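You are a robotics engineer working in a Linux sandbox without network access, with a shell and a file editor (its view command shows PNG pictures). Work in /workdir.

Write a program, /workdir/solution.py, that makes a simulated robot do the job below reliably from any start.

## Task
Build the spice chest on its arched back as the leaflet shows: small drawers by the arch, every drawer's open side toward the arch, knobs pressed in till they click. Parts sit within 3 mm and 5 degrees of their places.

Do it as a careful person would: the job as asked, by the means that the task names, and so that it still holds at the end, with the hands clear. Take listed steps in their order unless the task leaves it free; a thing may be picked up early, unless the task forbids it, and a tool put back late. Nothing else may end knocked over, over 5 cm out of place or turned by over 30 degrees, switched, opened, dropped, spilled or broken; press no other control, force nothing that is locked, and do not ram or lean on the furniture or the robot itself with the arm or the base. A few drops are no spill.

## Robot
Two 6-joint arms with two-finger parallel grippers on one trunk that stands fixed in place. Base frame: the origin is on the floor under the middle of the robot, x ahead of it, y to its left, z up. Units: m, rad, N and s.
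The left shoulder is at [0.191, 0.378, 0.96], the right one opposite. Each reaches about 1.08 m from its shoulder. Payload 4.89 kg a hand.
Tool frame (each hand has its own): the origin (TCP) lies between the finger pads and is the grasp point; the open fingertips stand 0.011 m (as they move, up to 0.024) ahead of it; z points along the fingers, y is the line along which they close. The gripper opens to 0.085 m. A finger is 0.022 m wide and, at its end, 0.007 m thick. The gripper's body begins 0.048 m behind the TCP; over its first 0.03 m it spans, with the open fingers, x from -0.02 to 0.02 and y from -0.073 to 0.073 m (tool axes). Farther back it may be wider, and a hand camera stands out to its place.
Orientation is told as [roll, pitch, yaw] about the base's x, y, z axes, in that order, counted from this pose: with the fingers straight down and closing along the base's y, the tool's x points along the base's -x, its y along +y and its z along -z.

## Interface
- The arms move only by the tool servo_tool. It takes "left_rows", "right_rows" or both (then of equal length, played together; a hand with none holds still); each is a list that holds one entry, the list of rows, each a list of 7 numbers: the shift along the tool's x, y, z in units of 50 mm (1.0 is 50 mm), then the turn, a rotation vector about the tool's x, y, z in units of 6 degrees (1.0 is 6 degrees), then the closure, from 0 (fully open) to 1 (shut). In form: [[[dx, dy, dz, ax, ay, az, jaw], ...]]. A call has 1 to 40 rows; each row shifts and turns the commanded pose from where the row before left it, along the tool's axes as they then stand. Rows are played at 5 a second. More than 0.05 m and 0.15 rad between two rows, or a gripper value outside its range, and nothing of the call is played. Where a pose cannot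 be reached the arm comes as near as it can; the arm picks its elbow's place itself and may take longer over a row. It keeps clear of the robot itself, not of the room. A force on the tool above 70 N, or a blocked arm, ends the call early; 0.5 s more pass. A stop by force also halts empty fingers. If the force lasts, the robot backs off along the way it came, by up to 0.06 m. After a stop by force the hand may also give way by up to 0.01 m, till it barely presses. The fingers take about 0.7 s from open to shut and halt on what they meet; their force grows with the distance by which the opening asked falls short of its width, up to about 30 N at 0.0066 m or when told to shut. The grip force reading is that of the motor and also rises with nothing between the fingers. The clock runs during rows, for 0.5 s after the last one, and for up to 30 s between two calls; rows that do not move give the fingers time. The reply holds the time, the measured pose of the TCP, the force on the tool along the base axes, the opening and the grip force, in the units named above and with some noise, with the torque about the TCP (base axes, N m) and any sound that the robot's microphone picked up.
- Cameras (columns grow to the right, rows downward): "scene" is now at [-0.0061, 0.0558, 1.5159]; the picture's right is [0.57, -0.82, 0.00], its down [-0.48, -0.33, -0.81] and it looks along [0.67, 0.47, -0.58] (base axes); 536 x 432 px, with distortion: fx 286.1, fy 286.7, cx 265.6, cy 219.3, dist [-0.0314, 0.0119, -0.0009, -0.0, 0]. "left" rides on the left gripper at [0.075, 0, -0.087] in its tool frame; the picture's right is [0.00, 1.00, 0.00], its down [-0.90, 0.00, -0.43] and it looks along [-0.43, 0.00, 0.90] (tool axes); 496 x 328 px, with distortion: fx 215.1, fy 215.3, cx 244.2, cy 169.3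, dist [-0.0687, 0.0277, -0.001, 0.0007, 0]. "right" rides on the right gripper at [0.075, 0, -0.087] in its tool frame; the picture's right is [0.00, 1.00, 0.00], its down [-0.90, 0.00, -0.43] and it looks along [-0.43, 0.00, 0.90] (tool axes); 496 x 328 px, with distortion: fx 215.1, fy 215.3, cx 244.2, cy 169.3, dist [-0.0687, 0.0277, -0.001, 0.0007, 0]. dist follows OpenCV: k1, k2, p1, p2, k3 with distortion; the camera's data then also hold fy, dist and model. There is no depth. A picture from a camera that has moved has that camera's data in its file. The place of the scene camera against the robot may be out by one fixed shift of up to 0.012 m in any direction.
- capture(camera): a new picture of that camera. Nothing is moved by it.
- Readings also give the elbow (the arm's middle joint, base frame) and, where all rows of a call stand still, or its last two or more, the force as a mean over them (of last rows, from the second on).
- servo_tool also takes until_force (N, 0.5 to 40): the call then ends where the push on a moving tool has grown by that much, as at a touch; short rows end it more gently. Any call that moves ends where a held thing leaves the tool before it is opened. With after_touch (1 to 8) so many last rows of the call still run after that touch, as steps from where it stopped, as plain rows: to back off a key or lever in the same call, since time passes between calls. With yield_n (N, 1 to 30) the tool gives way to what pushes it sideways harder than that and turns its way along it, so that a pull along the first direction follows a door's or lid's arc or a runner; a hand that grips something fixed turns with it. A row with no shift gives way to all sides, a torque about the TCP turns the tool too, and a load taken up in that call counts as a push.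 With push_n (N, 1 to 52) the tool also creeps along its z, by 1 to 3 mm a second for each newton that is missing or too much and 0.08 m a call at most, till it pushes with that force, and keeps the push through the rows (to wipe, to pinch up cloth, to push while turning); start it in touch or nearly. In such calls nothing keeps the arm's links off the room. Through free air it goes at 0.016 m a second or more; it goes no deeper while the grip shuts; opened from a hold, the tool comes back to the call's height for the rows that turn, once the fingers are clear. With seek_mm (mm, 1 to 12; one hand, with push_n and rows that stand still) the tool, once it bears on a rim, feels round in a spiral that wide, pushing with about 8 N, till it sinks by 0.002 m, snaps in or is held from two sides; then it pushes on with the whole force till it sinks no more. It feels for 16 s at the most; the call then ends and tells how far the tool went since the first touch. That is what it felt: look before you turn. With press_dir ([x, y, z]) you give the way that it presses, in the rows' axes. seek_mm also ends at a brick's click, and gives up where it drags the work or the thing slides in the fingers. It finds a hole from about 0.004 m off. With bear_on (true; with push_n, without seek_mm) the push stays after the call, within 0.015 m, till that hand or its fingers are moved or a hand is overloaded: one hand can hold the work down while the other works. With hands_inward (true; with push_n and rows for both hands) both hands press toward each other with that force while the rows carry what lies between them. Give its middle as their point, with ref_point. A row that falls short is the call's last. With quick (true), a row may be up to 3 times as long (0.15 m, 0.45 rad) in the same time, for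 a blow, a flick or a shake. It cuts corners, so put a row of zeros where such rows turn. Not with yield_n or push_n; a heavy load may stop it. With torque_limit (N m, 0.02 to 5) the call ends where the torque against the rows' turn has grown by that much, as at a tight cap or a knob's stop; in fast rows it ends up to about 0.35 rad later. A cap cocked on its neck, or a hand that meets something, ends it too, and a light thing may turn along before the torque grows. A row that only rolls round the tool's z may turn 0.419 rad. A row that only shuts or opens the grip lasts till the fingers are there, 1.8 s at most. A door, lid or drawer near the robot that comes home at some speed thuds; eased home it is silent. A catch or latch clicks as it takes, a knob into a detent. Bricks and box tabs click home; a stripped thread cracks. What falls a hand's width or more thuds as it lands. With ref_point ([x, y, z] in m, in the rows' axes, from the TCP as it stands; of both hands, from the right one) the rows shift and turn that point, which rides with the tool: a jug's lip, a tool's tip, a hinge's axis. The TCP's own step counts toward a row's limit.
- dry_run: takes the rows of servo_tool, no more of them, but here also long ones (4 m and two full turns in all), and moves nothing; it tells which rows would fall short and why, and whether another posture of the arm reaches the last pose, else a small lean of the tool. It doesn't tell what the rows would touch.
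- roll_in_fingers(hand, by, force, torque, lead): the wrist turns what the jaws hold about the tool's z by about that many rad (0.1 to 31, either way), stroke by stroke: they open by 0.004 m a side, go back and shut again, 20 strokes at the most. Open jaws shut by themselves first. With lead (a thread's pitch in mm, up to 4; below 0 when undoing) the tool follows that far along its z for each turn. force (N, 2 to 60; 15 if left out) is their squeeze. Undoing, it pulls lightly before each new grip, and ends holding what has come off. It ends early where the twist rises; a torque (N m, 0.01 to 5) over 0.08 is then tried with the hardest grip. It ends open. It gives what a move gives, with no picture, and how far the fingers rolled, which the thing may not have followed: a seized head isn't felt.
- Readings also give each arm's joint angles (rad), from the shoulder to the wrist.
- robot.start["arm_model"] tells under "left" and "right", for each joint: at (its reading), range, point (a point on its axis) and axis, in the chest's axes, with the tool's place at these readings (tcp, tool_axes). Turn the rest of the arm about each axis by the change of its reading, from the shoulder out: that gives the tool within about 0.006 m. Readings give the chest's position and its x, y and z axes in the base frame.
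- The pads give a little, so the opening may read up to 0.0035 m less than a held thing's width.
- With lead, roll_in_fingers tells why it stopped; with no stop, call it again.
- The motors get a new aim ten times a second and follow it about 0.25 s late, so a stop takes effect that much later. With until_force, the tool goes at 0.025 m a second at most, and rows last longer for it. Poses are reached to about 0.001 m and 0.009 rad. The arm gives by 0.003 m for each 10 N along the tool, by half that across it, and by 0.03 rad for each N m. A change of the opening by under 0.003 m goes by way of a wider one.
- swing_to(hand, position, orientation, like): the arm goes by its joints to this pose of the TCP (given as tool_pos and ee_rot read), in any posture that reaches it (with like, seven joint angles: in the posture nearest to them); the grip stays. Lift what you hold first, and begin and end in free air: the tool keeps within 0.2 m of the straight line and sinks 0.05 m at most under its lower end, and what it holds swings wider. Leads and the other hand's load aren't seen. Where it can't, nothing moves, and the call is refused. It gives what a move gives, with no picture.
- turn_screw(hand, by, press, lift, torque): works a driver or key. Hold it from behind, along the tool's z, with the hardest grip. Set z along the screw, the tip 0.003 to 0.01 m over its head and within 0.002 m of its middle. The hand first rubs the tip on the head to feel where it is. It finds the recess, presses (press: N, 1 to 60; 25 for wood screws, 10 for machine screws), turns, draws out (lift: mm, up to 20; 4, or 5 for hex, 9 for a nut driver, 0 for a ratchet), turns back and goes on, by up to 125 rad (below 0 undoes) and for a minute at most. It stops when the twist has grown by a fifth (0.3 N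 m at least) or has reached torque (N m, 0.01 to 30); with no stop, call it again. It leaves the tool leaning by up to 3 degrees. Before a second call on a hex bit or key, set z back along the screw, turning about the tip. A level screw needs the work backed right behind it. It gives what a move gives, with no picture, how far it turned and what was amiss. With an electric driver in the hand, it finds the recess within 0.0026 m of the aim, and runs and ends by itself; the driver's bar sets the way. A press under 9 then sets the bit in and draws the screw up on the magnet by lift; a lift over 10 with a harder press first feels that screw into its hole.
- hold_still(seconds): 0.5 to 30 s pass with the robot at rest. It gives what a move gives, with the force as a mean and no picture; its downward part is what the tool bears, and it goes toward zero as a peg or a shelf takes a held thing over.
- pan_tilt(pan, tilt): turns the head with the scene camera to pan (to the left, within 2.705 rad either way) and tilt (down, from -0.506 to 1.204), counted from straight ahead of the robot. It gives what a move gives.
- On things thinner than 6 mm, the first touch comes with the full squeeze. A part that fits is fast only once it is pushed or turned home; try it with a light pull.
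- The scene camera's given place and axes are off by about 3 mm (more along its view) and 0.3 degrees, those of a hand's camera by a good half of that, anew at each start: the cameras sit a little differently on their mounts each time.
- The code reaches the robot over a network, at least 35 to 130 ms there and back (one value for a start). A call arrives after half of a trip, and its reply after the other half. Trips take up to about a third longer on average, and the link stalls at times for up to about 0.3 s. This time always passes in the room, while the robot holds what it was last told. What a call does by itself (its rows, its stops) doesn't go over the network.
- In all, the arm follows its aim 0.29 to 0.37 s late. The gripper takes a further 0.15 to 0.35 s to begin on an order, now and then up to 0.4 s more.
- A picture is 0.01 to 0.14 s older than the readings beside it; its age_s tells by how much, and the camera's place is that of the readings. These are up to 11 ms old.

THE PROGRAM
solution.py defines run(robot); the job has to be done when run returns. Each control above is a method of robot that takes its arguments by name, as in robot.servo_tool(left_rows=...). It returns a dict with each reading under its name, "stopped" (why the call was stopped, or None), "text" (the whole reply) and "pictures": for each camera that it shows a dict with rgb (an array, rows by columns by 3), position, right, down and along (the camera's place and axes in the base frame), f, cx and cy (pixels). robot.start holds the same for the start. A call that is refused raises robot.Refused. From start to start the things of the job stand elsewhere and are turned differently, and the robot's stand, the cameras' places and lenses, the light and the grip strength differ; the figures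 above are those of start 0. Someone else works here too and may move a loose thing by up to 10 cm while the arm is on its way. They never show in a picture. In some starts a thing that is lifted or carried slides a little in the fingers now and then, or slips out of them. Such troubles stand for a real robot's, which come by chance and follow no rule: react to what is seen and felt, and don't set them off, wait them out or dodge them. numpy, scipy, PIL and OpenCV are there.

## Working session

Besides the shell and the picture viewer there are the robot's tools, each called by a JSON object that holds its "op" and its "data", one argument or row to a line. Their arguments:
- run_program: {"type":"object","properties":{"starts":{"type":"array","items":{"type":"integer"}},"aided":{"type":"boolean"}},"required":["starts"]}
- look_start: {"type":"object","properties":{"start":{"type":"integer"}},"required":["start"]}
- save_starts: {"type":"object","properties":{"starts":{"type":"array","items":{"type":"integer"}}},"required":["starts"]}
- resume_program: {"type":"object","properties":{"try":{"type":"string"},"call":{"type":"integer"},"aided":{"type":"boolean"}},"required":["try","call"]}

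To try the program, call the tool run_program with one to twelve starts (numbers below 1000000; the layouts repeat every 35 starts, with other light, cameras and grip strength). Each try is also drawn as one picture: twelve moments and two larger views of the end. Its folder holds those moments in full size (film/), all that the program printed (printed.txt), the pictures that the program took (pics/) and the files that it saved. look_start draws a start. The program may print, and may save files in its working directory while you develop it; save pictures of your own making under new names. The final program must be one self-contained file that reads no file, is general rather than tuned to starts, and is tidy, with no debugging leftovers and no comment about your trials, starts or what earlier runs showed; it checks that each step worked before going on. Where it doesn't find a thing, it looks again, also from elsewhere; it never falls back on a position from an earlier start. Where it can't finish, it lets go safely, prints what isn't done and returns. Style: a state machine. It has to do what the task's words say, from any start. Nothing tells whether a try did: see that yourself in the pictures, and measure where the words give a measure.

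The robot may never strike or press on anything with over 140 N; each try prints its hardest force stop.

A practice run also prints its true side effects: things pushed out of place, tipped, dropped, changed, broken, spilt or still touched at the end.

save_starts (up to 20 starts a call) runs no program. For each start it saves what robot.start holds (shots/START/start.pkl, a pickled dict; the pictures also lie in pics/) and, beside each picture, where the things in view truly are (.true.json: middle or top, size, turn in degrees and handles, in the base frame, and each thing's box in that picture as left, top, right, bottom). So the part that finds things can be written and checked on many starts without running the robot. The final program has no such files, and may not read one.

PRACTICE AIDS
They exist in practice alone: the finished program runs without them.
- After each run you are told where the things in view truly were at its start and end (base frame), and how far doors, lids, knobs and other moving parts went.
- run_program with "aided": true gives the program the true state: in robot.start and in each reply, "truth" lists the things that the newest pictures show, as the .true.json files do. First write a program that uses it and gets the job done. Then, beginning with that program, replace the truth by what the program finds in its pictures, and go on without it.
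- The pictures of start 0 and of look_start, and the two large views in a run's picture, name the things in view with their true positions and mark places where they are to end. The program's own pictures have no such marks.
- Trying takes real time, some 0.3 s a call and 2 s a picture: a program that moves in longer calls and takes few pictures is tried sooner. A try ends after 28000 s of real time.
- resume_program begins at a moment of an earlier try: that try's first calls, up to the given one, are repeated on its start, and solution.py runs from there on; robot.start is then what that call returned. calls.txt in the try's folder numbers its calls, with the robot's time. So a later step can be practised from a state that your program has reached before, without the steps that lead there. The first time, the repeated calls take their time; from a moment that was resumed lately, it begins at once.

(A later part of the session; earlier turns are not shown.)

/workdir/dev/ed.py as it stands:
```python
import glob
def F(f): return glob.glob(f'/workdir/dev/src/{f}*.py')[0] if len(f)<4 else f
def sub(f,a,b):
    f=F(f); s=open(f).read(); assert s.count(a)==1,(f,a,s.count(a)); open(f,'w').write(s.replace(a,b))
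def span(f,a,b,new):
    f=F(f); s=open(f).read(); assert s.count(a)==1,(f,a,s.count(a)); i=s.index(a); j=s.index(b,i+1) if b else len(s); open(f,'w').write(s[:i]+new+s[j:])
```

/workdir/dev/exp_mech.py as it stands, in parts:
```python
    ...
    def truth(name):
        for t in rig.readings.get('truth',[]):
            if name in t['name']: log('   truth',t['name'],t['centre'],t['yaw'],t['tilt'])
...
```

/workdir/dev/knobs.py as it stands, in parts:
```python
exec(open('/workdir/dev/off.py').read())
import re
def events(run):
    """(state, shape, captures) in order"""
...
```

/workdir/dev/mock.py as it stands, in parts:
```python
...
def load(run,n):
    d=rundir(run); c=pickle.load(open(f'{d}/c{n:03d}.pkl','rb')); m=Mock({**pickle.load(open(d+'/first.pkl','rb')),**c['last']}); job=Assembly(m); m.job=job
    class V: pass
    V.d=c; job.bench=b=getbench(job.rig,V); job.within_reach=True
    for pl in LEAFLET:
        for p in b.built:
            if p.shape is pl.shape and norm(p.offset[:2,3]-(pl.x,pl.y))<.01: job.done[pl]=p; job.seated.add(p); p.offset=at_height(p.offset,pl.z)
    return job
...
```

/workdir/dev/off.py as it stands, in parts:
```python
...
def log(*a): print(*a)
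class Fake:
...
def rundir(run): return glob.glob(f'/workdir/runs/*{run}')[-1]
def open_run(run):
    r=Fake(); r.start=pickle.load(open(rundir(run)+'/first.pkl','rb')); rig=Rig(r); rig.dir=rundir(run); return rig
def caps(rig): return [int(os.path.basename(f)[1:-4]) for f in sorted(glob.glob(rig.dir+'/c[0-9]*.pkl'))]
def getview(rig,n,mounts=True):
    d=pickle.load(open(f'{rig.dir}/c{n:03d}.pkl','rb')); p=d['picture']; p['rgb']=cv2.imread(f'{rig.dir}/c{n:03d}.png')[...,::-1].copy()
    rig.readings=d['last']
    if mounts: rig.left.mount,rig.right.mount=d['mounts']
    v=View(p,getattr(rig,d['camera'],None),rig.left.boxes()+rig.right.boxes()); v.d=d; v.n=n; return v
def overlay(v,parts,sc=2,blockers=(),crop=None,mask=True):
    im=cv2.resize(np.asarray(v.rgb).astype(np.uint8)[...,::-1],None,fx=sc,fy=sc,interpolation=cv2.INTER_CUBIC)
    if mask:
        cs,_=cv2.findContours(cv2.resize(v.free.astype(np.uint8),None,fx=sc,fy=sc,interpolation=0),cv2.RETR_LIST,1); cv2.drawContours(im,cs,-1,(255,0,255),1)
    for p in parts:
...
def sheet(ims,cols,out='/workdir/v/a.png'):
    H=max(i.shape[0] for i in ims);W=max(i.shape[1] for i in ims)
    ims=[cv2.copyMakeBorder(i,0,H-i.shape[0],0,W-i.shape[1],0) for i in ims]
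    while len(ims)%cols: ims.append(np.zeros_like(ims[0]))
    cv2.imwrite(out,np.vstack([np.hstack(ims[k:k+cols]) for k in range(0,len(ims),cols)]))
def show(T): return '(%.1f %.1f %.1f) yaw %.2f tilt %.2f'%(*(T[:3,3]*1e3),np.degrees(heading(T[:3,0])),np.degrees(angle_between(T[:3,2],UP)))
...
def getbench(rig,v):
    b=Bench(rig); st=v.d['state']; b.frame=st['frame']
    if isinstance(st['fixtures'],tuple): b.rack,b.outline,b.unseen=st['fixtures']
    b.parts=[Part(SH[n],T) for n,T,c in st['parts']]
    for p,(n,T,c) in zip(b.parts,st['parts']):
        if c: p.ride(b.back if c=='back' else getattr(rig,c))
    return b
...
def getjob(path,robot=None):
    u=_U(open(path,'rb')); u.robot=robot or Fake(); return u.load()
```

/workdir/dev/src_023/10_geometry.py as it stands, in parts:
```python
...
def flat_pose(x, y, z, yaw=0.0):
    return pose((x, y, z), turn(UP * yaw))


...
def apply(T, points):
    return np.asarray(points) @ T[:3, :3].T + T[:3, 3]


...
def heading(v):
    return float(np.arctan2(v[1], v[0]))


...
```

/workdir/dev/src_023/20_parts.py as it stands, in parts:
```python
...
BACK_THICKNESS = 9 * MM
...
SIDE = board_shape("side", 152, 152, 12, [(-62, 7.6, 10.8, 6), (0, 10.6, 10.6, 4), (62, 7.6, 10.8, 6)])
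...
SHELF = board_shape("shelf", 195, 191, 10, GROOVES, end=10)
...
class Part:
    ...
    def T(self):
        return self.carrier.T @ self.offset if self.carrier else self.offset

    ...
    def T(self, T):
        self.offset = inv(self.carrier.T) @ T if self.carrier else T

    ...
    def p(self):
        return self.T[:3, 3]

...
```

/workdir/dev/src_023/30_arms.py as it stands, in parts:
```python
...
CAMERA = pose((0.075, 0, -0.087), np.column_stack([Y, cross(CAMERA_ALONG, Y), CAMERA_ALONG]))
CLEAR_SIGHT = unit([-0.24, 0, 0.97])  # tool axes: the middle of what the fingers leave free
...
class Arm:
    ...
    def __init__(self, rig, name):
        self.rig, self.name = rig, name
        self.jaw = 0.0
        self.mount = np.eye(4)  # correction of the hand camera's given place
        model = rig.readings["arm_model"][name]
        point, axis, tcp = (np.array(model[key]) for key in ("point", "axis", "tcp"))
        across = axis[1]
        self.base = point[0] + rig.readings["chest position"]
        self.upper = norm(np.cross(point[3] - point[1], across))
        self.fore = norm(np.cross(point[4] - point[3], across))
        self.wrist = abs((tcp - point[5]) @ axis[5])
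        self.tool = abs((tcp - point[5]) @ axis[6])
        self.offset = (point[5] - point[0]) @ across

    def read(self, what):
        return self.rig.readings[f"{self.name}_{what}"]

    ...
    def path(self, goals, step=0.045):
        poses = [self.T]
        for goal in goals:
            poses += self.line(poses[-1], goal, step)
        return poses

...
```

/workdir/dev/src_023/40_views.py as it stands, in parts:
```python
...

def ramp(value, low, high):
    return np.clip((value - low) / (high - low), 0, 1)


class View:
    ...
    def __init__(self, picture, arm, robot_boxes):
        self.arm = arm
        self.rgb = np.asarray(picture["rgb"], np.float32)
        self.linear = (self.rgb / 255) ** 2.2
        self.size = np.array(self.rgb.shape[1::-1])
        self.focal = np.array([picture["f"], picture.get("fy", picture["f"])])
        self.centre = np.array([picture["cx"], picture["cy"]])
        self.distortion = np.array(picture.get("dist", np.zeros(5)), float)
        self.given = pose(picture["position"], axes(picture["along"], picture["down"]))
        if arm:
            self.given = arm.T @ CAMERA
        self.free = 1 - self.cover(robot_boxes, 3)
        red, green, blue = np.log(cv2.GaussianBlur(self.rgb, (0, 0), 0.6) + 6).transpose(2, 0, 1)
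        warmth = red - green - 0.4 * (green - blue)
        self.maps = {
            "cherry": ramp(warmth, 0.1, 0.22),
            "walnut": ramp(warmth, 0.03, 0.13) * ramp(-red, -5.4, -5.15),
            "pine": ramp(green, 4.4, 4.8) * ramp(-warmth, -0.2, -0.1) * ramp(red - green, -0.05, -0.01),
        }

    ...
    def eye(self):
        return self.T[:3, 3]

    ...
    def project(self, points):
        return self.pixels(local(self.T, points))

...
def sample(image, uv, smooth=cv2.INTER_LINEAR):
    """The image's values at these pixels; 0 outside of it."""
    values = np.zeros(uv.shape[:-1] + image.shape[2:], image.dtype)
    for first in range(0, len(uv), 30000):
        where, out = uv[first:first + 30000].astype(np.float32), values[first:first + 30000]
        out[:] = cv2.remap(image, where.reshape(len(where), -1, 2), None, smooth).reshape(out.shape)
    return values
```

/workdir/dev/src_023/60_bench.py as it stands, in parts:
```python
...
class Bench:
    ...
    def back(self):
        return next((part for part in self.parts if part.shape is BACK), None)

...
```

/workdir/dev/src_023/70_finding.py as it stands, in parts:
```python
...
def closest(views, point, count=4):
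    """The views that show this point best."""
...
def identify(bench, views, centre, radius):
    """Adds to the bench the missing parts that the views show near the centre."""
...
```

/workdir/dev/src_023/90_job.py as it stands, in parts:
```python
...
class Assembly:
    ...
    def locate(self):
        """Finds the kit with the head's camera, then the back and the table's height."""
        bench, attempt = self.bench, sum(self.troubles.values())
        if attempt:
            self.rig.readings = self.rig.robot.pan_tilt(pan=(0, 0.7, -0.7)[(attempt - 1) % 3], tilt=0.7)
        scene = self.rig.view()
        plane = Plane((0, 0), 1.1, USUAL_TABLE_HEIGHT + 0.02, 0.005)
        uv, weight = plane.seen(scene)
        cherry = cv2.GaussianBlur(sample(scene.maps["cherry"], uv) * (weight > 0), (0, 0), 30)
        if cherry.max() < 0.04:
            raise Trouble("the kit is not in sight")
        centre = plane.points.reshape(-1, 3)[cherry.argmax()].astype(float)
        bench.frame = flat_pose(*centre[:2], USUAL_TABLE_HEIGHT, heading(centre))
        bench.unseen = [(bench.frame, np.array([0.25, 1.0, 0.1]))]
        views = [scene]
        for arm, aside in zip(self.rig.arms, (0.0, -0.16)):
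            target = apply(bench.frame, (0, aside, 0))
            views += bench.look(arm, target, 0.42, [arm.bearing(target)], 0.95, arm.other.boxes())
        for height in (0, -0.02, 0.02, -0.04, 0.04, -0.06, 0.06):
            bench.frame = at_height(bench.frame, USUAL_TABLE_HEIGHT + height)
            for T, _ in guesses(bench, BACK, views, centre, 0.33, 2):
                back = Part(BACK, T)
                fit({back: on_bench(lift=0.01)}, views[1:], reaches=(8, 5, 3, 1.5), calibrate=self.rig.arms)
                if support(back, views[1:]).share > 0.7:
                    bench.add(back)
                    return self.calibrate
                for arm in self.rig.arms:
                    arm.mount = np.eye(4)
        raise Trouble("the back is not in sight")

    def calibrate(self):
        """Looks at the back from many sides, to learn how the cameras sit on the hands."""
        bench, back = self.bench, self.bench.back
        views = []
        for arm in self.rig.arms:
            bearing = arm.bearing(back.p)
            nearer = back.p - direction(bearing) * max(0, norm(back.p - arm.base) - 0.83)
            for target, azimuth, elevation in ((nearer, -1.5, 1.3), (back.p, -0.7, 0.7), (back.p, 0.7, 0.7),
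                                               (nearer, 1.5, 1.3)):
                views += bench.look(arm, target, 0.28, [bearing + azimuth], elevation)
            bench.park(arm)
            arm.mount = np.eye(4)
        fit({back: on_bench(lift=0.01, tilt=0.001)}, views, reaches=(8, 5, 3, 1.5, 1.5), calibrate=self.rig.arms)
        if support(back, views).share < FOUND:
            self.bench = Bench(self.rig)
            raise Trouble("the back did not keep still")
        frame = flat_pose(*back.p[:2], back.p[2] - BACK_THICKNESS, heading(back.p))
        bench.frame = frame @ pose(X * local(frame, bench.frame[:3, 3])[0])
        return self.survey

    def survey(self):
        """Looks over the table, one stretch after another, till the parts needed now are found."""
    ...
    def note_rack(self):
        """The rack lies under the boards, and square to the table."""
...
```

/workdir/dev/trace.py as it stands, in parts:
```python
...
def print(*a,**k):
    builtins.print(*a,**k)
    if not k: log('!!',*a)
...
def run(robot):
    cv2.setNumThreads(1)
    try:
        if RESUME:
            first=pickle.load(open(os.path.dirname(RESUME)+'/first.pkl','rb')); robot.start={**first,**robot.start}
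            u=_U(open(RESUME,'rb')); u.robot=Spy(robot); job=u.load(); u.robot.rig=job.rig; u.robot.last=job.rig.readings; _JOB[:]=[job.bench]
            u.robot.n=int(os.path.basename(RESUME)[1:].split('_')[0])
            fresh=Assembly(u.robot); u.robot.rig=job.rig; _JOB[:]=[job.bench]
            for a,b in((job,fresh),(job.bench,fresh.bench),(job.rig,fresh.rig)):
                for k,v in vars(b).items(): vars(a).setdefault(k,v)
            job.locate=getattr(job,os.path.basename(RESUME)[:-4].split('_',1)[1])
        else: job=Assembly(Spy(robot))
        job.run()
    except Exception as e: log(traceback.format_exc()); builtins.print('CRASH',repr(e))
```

```bash
cd /workdir && cat dev/knobs.py | head -30; (time K=1 python3 dev/ev_survey.py runs/023* > /tmp/sv_before.txt) 2>&1 | grep real; cat /tmp/sv_before.txt
cat > /tmp/e.py <<'E'
exec(open('dev/ed.py').read())
sub('30',"""        self.mount = np.eye(4)  # correction of the hand camera's given place
""","""        self.mount = np.eye(4)  # correction of the hand camera's given place
        self.cast = np.zeros(3)  # that camera's colour cast, as logarithms
""")
sub('40',"""def ramp(value, low, high):
    return np.clip((value - low) / (high - low), 0, 1)
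""","""CHERRY_HUE = np.array([0.44, 0, -0.38])  # logarithms of red, green and blue over green


def ramp(value, low, high):
    return np.clip((value - low) / (high - low), 0, 1)
""")
sub('40',"""        red, green, blue = np.log(cv2.GaussianBlur(self.rgb, (0, 0), 0.6) + 6).transpose(2, 0, 1)
""","""        self.tones = np.log(cv2.GaussianBlur(self.rgb, (0, 0), 0.6) + 6)
        red, green, blue = np.moveaxis(self.tones - np.float32(arm.cast if arm else 0), 2, 0)
""")
span('40',"""    return values
""",None,'''    return values


def colour_cast(views, back):
    """By how much the back's face differs in these views from the usual hue of cherry."""
    points = apply(back.T, np.mgrid[-8:9, -6:8, :1].reshape(3, -1).T * 0.01)
    casts = [np.zeros(3)]
    for view in views:
        uv = view.project(points)
        tones = sample(view.tones, uv)[(sample(view.free, uv) > 0.99) & (sample(view.rgb, uv).max(1) < 250)]
        casts += list(tones - tones[:, 1:2] - CHERRY_HUE)
    return np.clip(np.median(casts, 0), -0.1, 0.1)


''')
sub('90',"""        frame = flat_pose(*back.p[:2], back.p[2] - BACK_THICKNESS, heading(back.p))
""","""        for arm in self.rig.arms:
            arm.cast = colour_cast([view for view in views if view.arm is arm], back)
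        frame = flat_pose(*back.p[:2], back.p[2] - BACK_THICKNESS, heading(back.p))
""")
sub('/workdir/dev/off.py',"rig.dir=rundir(run); return rig","""rig.dir=rundir(run)
    f=rig.dir+'/cast.pkl'
    if not os.path.exists(f):
        import re
        L=open(rig.dir+'/log.txt').read(); m=re.search(r'>> calibrate.*?>> survey.*?#(\\d+) capture',L,re.S); c=[np.zeros(3)]*2
        if m:
            ns=[int(n) for n in re.findall(r'#(\\d+) capture',m.group(0))]; vs=[getview(rig,n,False) for n in ns[:-1]]; b=getbench(rig,getview(rig,ns[-1]))
            c=[colour_cast([v for v in vs if v.arm is a],b.back) for a in rig.arms]; rig.readings=r.start
        pickle.dump(c,open(f,'wb'))
    rig.left.cast,rig.right.cast=pickle.load(open(f,'rb')); rig.left.mount=rig.right.mount=np.eye(4)
    return rig""")
sub('/workdir/dev/trace.py',"(job.rig,fresh.rig)):","(job.rig,fresh.rig),*zip(job.rig.arms,fresh.rig.arms)):")
sub('/workdir/dev/off.py',"u.robot=robot or Fake(); return u.load()","""u.robot=robot or Fake(); j=u.load()
    for a in j.rig.arms: vars(a).setdefault('cast',np.zeros(3))
    return j""")
E
python3 /tmp/e.py; K=1 python3 dev/ev_survey.py runs/023*
```

```text
exec(open('/workdir/dev/off.py').read())
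import re
def events(run):
    """(state, shape, captures) in order"""
    out=[]
    for l in open(rundir(run)+'/log.txt'):
        if l.startswith('>>'): out.append([l.split()[1],' '.join(l.split()[2:-1]),[],[]])
        elif 'capture' in l and out: out[-1][2].append(int(l.split()[0][1:]))
        elif out: out[-1][3].append(l)
    return out
real	0m40.694s
23_start27 6v miss[] 0.80/176(0.5-0.0) 0.82/158(0.4-0.0) 0.84/99(0.6-0.0) 0.74/132(0.6-0.0) 6s
23_start28 9v miss[] 0.91/176(0.8-0.0) 0.97/176(0.8-0.0) s0.93/126(1.0-0.0) 0.92/176(0.9-0.0) 6s
23_start30 6v miss[knob1] side e0.3 c9 ; l0.84/162(0.8-0.0) 0.82/158(0.6-0.0) 0.92/105(0.8-0.0) 6s
23_start31 9v miss[knob1] 0.83/166(0.6-0.0) 0.84/176(0.5-0.0) 0.74/128(0.7-0.0) 6s
23_start32 9v miss[knob1] side e0.4 c6 ; s0.91/124(0.6-0.0) 0.74/176(0.4-0.0) 0.75/176(0.4-0.0) 7s
23_start33 6v miss[knob1] 0.88/176(0.6-0.0) 0.86/142(0.6-0.0) 0.81/117(0.7-0.0) 6s
23_start34 9v miss[] 0.87/176(0.8-0.0) l0.83/165(0.9-0.0) 0.85/140(0.8-0.0) 0.87/170(0.6-0.0) 7s
23_start38 6v miss[knob4]  6s
23_start42 9v miss[] 0.91/120(0.9-0.0) 0.88/123(0.8-0.0) 0.90/107(0.9-0.0) Fl0.65/157(0.7-0.0) knob e10.2 cinf (913.0 -384.2 747.5) yaw -116.97 tilt 76.00; 7s
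23_start45 9v miss[shelf1] 0.87/176(0.6-0.0) 0.87/176(0.6-0.0) s0.91/119(0.8-0.0) 0.81/176(0.5-0.0) 8s
23_start47 9v miss[shelf1 knob1] side e137.2 c5 YAW(835.5 340.3 780.7) yaw -89.91 tilt 0.03; 0.90/176(0.8-0.0) l0.75/129(0.7-0.0) 0.89/168(0.7-0.0) 8s
23_start55 6v miss[knob1] side e0.5 c7 ; 0.81/176(0.5-0.0) 0.77/169(0.4-0.0) s0.93/92(0.7-0.0) 7s
23_start27 6v miss[] 0.80/176(0.5-0.0) 0.82/158(0.5-0.0) 0.75/132(0.7-0.0) 0.83/99(0.6-0.0) 5s
23_start28 9v miss[] 0.90/176(0.7-0.0) 0.97/176(0.8-0.0) s0.93/126(1.0-0.0) 0.91/176(0.8-0.0) 6s
23_start30 6v miss[knob1] side e0.3 c9 ; l0.84/162(0.8-0.0) 0.82/158(0.6-0.0) 0.92/105(0.8-0.0) 6s
23_start31 9v miss[knob1] 0.83/166(0.6-0.0) 0.83/176(0.5-0.0) 0.74/127(0.7-0.0) 7s
23_start32 9v miss[knob1] side e0.4 c6 ; s0.92/124(0.7-0.0) 0.77/176(0.5-0.0) 0.78/176(0.5-0.0) 7s
23_start33 6v miss[knob1] 0.86/176(0.6-0.0) 0.84/142(0.5-0.0) 0.79/117(0.6-0.0) 7s
23_start34 9v miss[] 0.87/176(0.8-0.0) l0.82/165(0.8-0.0) 0.86/140(0.7-0.0) 0.85/170(0.5-0.0) 7s
23_start38 6v miss[] 0.82/164(0.4-0.0) 0.78/176(0.5-0.0) 0.84/132(0.4-0.0) 0.68/132(0.7-0.0) 7s
23_start42 9v miss[] 0.90/120(0.8-0.0) 0.88/123(0.7-0.0) 0.90/107(0.8-0.0) Fl0.66/156(0.7-0.0) knob e10.1 cinf (912.8 -384.1 747.5) yaw -117.06 tilt 76.00; 6s
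23_start45 9v miss[shelf1] 0.88/176(0.7-0.0) 0.89/176(0.7-0.0) s0.91/119(0.9-0.0) 0.85/176(0.6-0.0) 8s
23_start47 9v miss[shelf1 knob1] side e137.2 c6 YAW(835.5 340.3 780.7) yaw -89.92 tilt 0.03; 0.90/176(0.7-0.0) l0.75/129(0.7-0.0) 0.89/168(0.6-0.0) 9s
23_start55 6v miss[] side e0.5 c7 ; Fl0.47/176(0.6-0.2) knob e211.7 cinf (1046.0 40.8 747.7) yaw 159.29 tilt 76.00; 0.83/176(0.6-0.0) 0.82/169(0.5-0.0) s0.93/92(0.8-0.0) 8s
```

```bash
cd /workdir && cat > dev/t.py <<'E'
exec(open('/workdir/dev/knobs.py').read())
ims=[]
for run in ('23_start38','23_start27','23_start42','23_start55','23_start28'):
    rig=open_run(run); ev=[e for e in events(run) if e[0]=='survey' and e[2]]
    vs=[getview(rig,n) for n in ev[0][2][:9]]; truth={}
    for v in vs:
        for t in v.d['truth'] or ():
            if t['name'].startswith('walnut'): truth[tuple(t['centre'])]=t
    c=np.mean(list(truth),0); v=closest(vs,c,1)[0]
    print(run,rig.left.cast,rig.right.cast,[(np.array(k)*1e3).round() for k in truth])
    u=tuple(map(float,v.project(c)))
    r,g,b=np.moveaxis(v.tones-np.float32(v.arm.cast),2,0); w=r-g-.4*(g-b)
    for im in (v.rgb[...,::-1],cv2.applyColorMap((ramp(w,-.15,.35)*255).astype(np.uint8),cv2.COLORMAP_JET).astype(np.float32),np.dstack([v.maps['walnut']*255]*3)):
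        ims.append(cv2.resize(cv2.getRectSubPix(im.astype(np.float32),(200,100),u),None,fx=2.5,fy=2.5,interpolation=cv2.INTER_NEAREST).astype(np.uint8)[::-1,::-1])
sheet(ims,3)
E
python3 dev/t.py
```

```text
23_start38 [-0.05  0.    0.06] [-0.05  0.   -0.01] [array([ 965., -111.,  755.]), array([ 977., -160.,  755.]), array([ 865., -270.,  755.]), array([ 938., -348.,  755.])]
23_start27 [0.02 0.   0.01] [-0.02  0.    0.01] [array([ 883., -141.,  755.]), array([ 942., -226.,  755.]), array([ 913., -291.,  755.]), array([ 839., -337.,  755.])]
23_start42 [-0.    0.    0.05] [-0.    0.    0.03] [array([ 897., -241.,  755.]), array([ 900., -288.,  755.]), array([ 892., -338.,  755.]), array([ 903., -382.,  748.])]
23_start55 [ 0.01  0.   -0.04] [ 0.02  0.   -0.1 ] [array([ 928., -135.,  755.]), array([ 997., -268.,  755.]), array([ 967., -363.,  755.]), array([ 910., -283.,  767.])]
23_start28 [-0.05  0.    0.08] [0.01 0.   0.02] [array([ 935., -161.,  755.]), array([ 845., -175.,  767.]), array([ 906., -225.,  755.]), array([ 859., -330.,  755.])]
```

View /workdir/v/a.png

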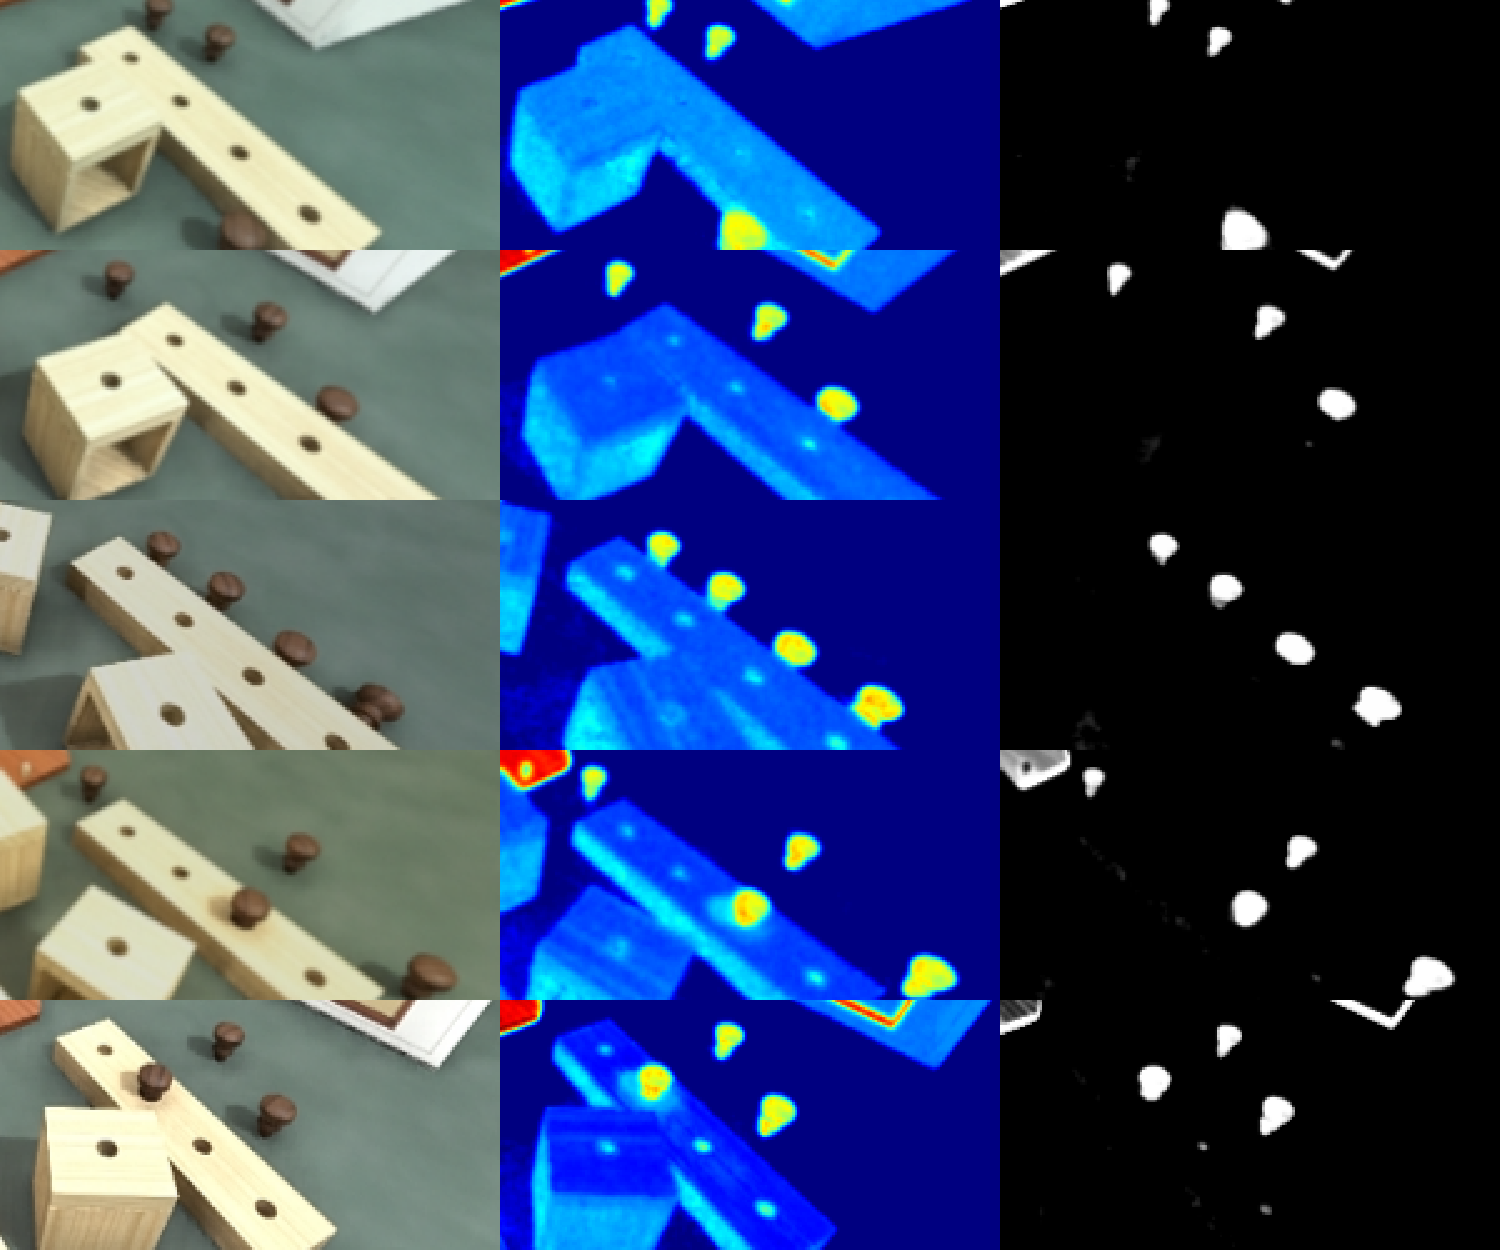

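```bash
cd /workdir && cat > /tmp/e.py <<'E'
exec(open('dev/ed.py').read())
sub('40',""""walnut": ramp(warmth, 0.03, 0.13) * ramp(-red, -5.4, -5.15),""",""""walnut": ramp(warmth, 0.025, 0.115) * ramp(-warmth, -0.3, -0.24) * ramp(-red, -5.4, -5.15),""")
E
python3 /tmp/e.py; K=1 python3 dev/ev_survey.py runs/018* runs/021* runs/022* runs/023* | sed 's/(0.[0-9]-0.0)//g'
```

```text
18_start1 9v miss[plain 1] 0.87/166 0.85/176 0.89/176 0.88/131 8s
18_start11 6v miss[knob1] 0.83/176 0.73/176 0.77/153 7s
18_start13 9v miss[] 0.92/176 0.92/176 0.81/160 0.94/176 7s
18_start15 6v miss[knob2] 0.77/176 0.74/174 6s
18_start16 6v miss[knob1] side e0.3 c9 ; 0.81/165 0.90/119 0.83/122 6s
18_start17 6v miss[knob1] side e0.4 c8 ; s0.94/120 0.85/128 0.83/132 6s
18_start19 6v miss[] side e0.1 c9 ; 0.86/170 0.90/125 0.88/129 0.80/132 6s
18_start2 9v miss[] side e0.3 c9 ; s0.91/124 0.80/138 0.77/149 0.73/84 8s
18_start4 9v miss[] side e18.2 c17 YAW(704.9 193.8 780.6) yaw -89.95 tilt 0.00; 0.85/176 s0.91/122 0.81/152 0.83/83 8s
18_start5 12v miss[] 0.92/176 0.94/176 0.89/176 s0.93/128(1.0-0.0) 9s
21_start0 9v miss[knob1] side e0.8 c8 ; l0.92/176 0.85/176 0.90/176 7s
21_start11 6v miss[] 0.84/176 0.77/176 0.76/151 0.76/107 7s
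21_start14 9v miss[] 0.91/176 0.97/142 Fl0.56/110 knob e7.4 cinf ; Fl0.63/121 knob e9.7 cinf (900.2 -324.0 747.9) yaw -75.27 tilt 75.99; 7s
21_start16 12v miss[] side e0.2 c10 ; Fl0.16/3(0.6-0.6) knob e501.9 cinf (691.1 310.0 748.0) yaw 8.87 tilt 76.00; 0.78/163 0.88/176 0.83/118 6s

21_start23 9v miss[] 0.81/176 0.82/176 0.80/158 l0.64/108 knob e1.7 cinf ; 7s
21_start6 12v miss[small 1 knob1] 0.93/176 0.86/176(0.9-0.1) l0.78/149(1.0-0.1) 7s
21_start7 9v miss[] 0.87/119 0.89/123 0.90/106 Fl0.61/148 knob e9.5 cinf (912.4 -382.9 747.4) yaw -116.83 tilt 76.00; 7s
21_start8 12v miss[] side e0.2 c9 ; 0.89/176 0.90/159 s0.94/126 l0.83/147 11s
21_start9 6v miss[] 0.79/146 s0.90/104 0.78/121 l0.83/104 6s
22_start0 9v miss[plain 1 knob1] side e0.6 c10 ; l0.86/176 knob e2.3 cinf ; 0.74/176 knob e2.2 cinf ; 0.91/176 8s
22_start18 6v miss[knob1] 0.89/166 0.82/176 0.84/130 6s
22_start20 6v miss[knob1] 0.88/176 0.83/168 s0.96/88(1.0-0.0) 7s
22_start21 9v miss[knob1] side e0.2 c10 ; 0.91/176 0.93/176 s0.96/124 7s
22_start22 9v miss[knob1] plain e1.7 cinf ; side e1.4 c10 ; divid e1.8 cinf ; divid e2.0 cinf ; small e1.6 c12 ; 0.92/176 knob e2.0 cinf ; s0.90/121(1.0-0.0) knob e2.1 cinf ; 0.84/117 knob e1.7 cinf ; 7s
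22_start23 9v miss[] 0.79/176 0.79/176 0.78/156 l0.65/108 7s
22_start24 12v miss[] 0.89/176 0.85/176 0.69/176 0.88/108 8s
22_start26 9v miss[knob2] side e0.2 c8 ; 0.86/173 0.77/156 6s
22_start6 9v miss[knob1] 0.90/176(0.9-0.1) 0.91/176 l0.87/148(0.9-0.1) 6s
22_start7 9v miss[knob1] 0.90/119 0.89/106 0.90/123 7s
22_start8 6v miss[knob1] 0.91/121 l0.84/140 s0.93/110 6s
22_start9 6v miss[] 0.81/146 s0.90/105 0.79/122 l0.79/102 6s
23_start27 6v miss[] 0.83/176 0.83/158 0.76/132 0.83/99 5s
23_start28 9v miss[] 0.91/176 0.97/176 s0.93/126(1.0-0.0) 0.91/176 5s
23_start30 6v miss[knob1] side e0.3 c9 ; 0.85/158 l0.83/162 0.92/105 5s
23_start31 9v miss[knob1] 0.84/166 0.85/176 0.75/128 5s
23_start32 9v miss[knob1] side e0.4 c6 ; s0.92/124 0.78/176 0.78/176 6s
23_start33 6v miss[knob1] 0.87/176 0.85/142 0.80/117 5s
23_start34 9v miss[] 0.87/176 l0.83/165 0.86/140 0.87/170 6s
23_start38 6v miss[] 0.84/164 0.80/176 0.85/132 0.68/132 5s
23_start42 9v miss[] 0.91/120 0.89/123 0.90/107 Fl0.67/156 knob e10.2 cinf (912.9 -384.3 747.5) yaw -116.50 tilt 76.00; 6s
23_start45 9v miss[shelf1] 0.89/176 0.91/176 s0.91/119 0.86/176 7s
23_start47 9v miss[shelf1 knob1] side e137.2 c6 YAW(835.5 340.3 780.7) yaw -89.92 tilt 0.03; 0.91/176 l0.75/129 0.89/168 7s
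23_start55 6v miss[knob1] side e0.5 c7 ; 0.84/176 0.83/169 s0.94/92 6s
```

```bash
cd /workdir && cat > dev/t.py <<'E'
exec(open('/workdir/dev/knobs.py').read())
_bs=best_spin
def best_spin(shape,T,*a):
    r=_bs(shape,T,*a)
    if shape in (SHELF,SIDE): print('    ',shape.name,show(T)[:32],'->',show(r[0].T)[:32],'%.2f %d'%r[1])
    return r
ims=[]
for run in sys.argv[1:]:
    rig=open_run(run); ev=[e for e in events(run) if e[0]=='survey' and e[2]]
    vs=[getview(rig,n) for n in ev[0][2][:12]]; b=getbench(rig,vs[0]); truth={}
    for v in vs:
        for t in v.d['truth'] or (): truth[tuple(t['centre'])]=t
    print(run,[(t['name'][:12],(np.array(k[:2])*1e3).round().tolist()) for k,t in sorted(truth.items()) if abs(k[2]-.781)<.002])
    for k in (3,6):
        A=0;B=0
        for v in vs[k-3:k]:
            d=v.given[:3,:3]@CAMERA[:3,:3].T@CLEAR_SIGHT; M=np.eye(3)-np.outer(d,d); A=A+M; B=B+M@v.eye
        print('  target',np.linalg.solve(A,B)*1e3)
        identify(b,vs[:k],np.linalg.solve(A,B),.22)
        class J: bench=b
        if not b.rack: Assembly.note_rack(J)
        print('  missing',[s.name for s in b.missing])
    ims+=[overlay(v,b.parts,sc=1.2) for v in vs[:6]]
sheet(ims,3)
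E
python3 dev/t.py 23_start47 18_start4; grep -v '^  #' runs/023_start47/log.txt | head -40 | grep -v orient
```

```text
23_start47 [('chest side', [655.0, 362.0]), ('chest side', [700.0, 362.0]), ('plain doveta', [745.0, 362.0]), ('grooved dove', [790.0, 362.0]), ('chest shelf ', [835.0, 362.0]), ('chest divide', [880.0, 317.0]), ('chest divide', [880.0, 407.0])]
  target [735.3  380.54 775.57]
     shelf (745.1 361.8 780.7) yaw 89.88 ti -> (745.3 360.0 780.6) yaw -90.30 t 0.73 756
     shelf (790.0 361.7 780.6) yaw 89.92 ti -> (789.9 360.4 780.6) yaw 89.69 ti 0.71 699
     shelf (789.9 382.2 780.7) yaw 90.03 ti -> (790.3 376.3 780.7) yaw -89.88 t 0.58 693
     shelf (832.0 362.3 780.7) yaw 86.58 ti -> (833.4 362.5 780.7) yaw 88.38 ti 0.58 720
     shelf (768.4 369.5 780.7) yaw 112.12 t -> (771.4 362.3 780.7) yaw 111.60 t 0.43 742
     side (700.0 361.8 780.7) yaw 89.97 ti -> (700.0 361.8 780.8) yaw 89.97 ti 0.83 913
     side (835.1 382.6 780.6) yaw 90.41 ti -> (836.3 383.2 780.7) yaw -89.90 t 0.67 435
     side (834.4 342.8 780.7) yaw 90.27 ti -> (835.5 340.3 780.7) yaw -89.92 t 0.71 465
     side (698.1 344.1 780.7) yaw 100.69 t -> (698.5 343.9 780.7) yaw -79.47 t 0.37 667
  missing ['knob block', 'shelf', 'small drawer', 'wide drawer', 'knob']
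  target [716.84 -63.5  785.13]
     shelf (713.7 10.9 780.7) yaw 159.86 ti -> (715.7 9.9 780.7) yaw 159.53 til 0.13 825
     shelf (747.7 15.5 780.7) yaw 178.45 ti -> (747.9 15.3 780.7) yaw 178.46 ti 0.15 816
     shelf (688.1 19.6 780.7) yaw 162.45 ti -> (681.8 21.6 780.7) yaw 161.35 ti 0.13 758
  missing ['shelf', 'small drawer', 'knob']
18_start4 [('chest side', [705.0, 212.0]), ('chest side', [750.0, 212.0]), ('plain doveta', [795.0, 212.0]), ('grooved dove', [840.0, 212.0]), ('chest shelf ', [885.0, 212.0]), ('chest divide', [930.0, 167.0]), ('chest divide', [930.0, 257.0])]
  target [842.43 205.39 784.75]
     shelf (886.2 212.8 780.6) yaw 89.80 ti -> (885.2 212.2 780.6) yaw -90.18 t 0.74 756
     shelf (840.1 212.1 780.6) yaw 89.95 ti -> (840.1 209.8 780.5) yaw 89.96 ti 0.80 741
     shelf (795.2 211.8 780.6) yaw 89.92 ti -> (794.7 215.1 780.6) yaw -90.29 t 0.71 709
     shelf (840.1 231.0 780.6) yaw 90.08 ti -> (839.9 221.5 780.6) yaw 90.21 ti 0.61 741
     shelf (832.7 188.0 780.7) yaw 99.70 ti -> (831.2 193.6 780.7) yaw 99.19 ti 0.42 720
     side (750.1 212.0 780.6) yaw 89.98 ti -> (750.0 212.0 780.6) yaw 89.98 ti 0.86 615
     side (704.9 194.1 780.6) yaw 90.05 ti -> (704.9 193.8 780.6) yaw -89.95 t 0.65 600
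     side (823.5 206.9 780.6) yaw 96.26 ti -> (823.8 207.3 780.6) yaw -83.93 t 0.40 516
  missing ['knob block', 'small drawer', 'wide drawer', 'knob']
  target [721.07 203.92 782.56]
  missing ['knob block', 'small drawer', 'wide drawer', 'knob']
>> locate side cpu1
   found arched back (779.0 132.8 747.0) yaw 179.16 tilt 0.04
>> calibrate side cpu1
>> survey side cpu2
   found grooved dovetailed board (790.0 361.5 780.6) yaw 89.93 tilt 0.01
   found plain dovetailed board (745.1 361.9 780.6) yaw 89.89 tilt 0.05
   found shelf (835.0 361.7 780.7) yaw -90.12 tilt 0.06
   found side (700.0 361.8 780.8) yaw 89.97 tilt 0.10
   found side (655.1 361.9 780.7) yaw 89.98 tilt 0.20
   found divider (879.8 406.5 780.7) yaw 90.17 tilt 0.01
   found divider (879.8 316.6 780.7) yaw 90.29 tilt 0.01
   found wide drawer (659.5 -209.4 774.5) yaw 99.69 tilt 0.10
   found small drawer (752.6 -33.0 774.5) yaw 61.06 tilt 0.03
   found small drawer (766.1 -181.9 774.5) yaw 87.17 tilt 0.03
   found knob block (836.2 -156.8 750.6) yaw 89.91 tilt 0.04
   found knob (900.2 -148.6 754.7) yaw 1.24 tilt 0.00
   found knob (869.5 -259.9 747.7) yaw 6.05 tilt 76.00
   found small drawer (824.4 -363.6 774.6) yaw 82.69 tilt 0.05
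>> choose side cpu8
>> make_room side cpu8
>> draw_near side cpu9
   grasped arched back left cost 0.00 (779.7 133.1 748.7) yaw 178.91 tilt 0.12 w 0.0679 [0.3 -0.3 -0.0]mm [-1 1 -3]mrad sup 0.84 133
>> choose side cpu9
>> make_room side cpu9
>> choose side cpu9
>> select side cpu9
>> pick side cpu9
   grasped side left cost 0.00 (655.3 362.2 780.8) yaw 89.59 tilt 0.40 w 0.0119 [0.3 0.0 0.1]mm [0 0 0]mrad sup 0.88 123
>> dispatch side cpu9
>> carry side cpu9
>> align side cpu9
   at [-0.0 -1.0 27.5]mm [7 7 -4]mrad slid [-0.9 -0.1 0.1]mm [2 0 1]mrad chest (749.2 147.4 748.8) yaw 179.13 sup 0.93 287 0.91 544
```

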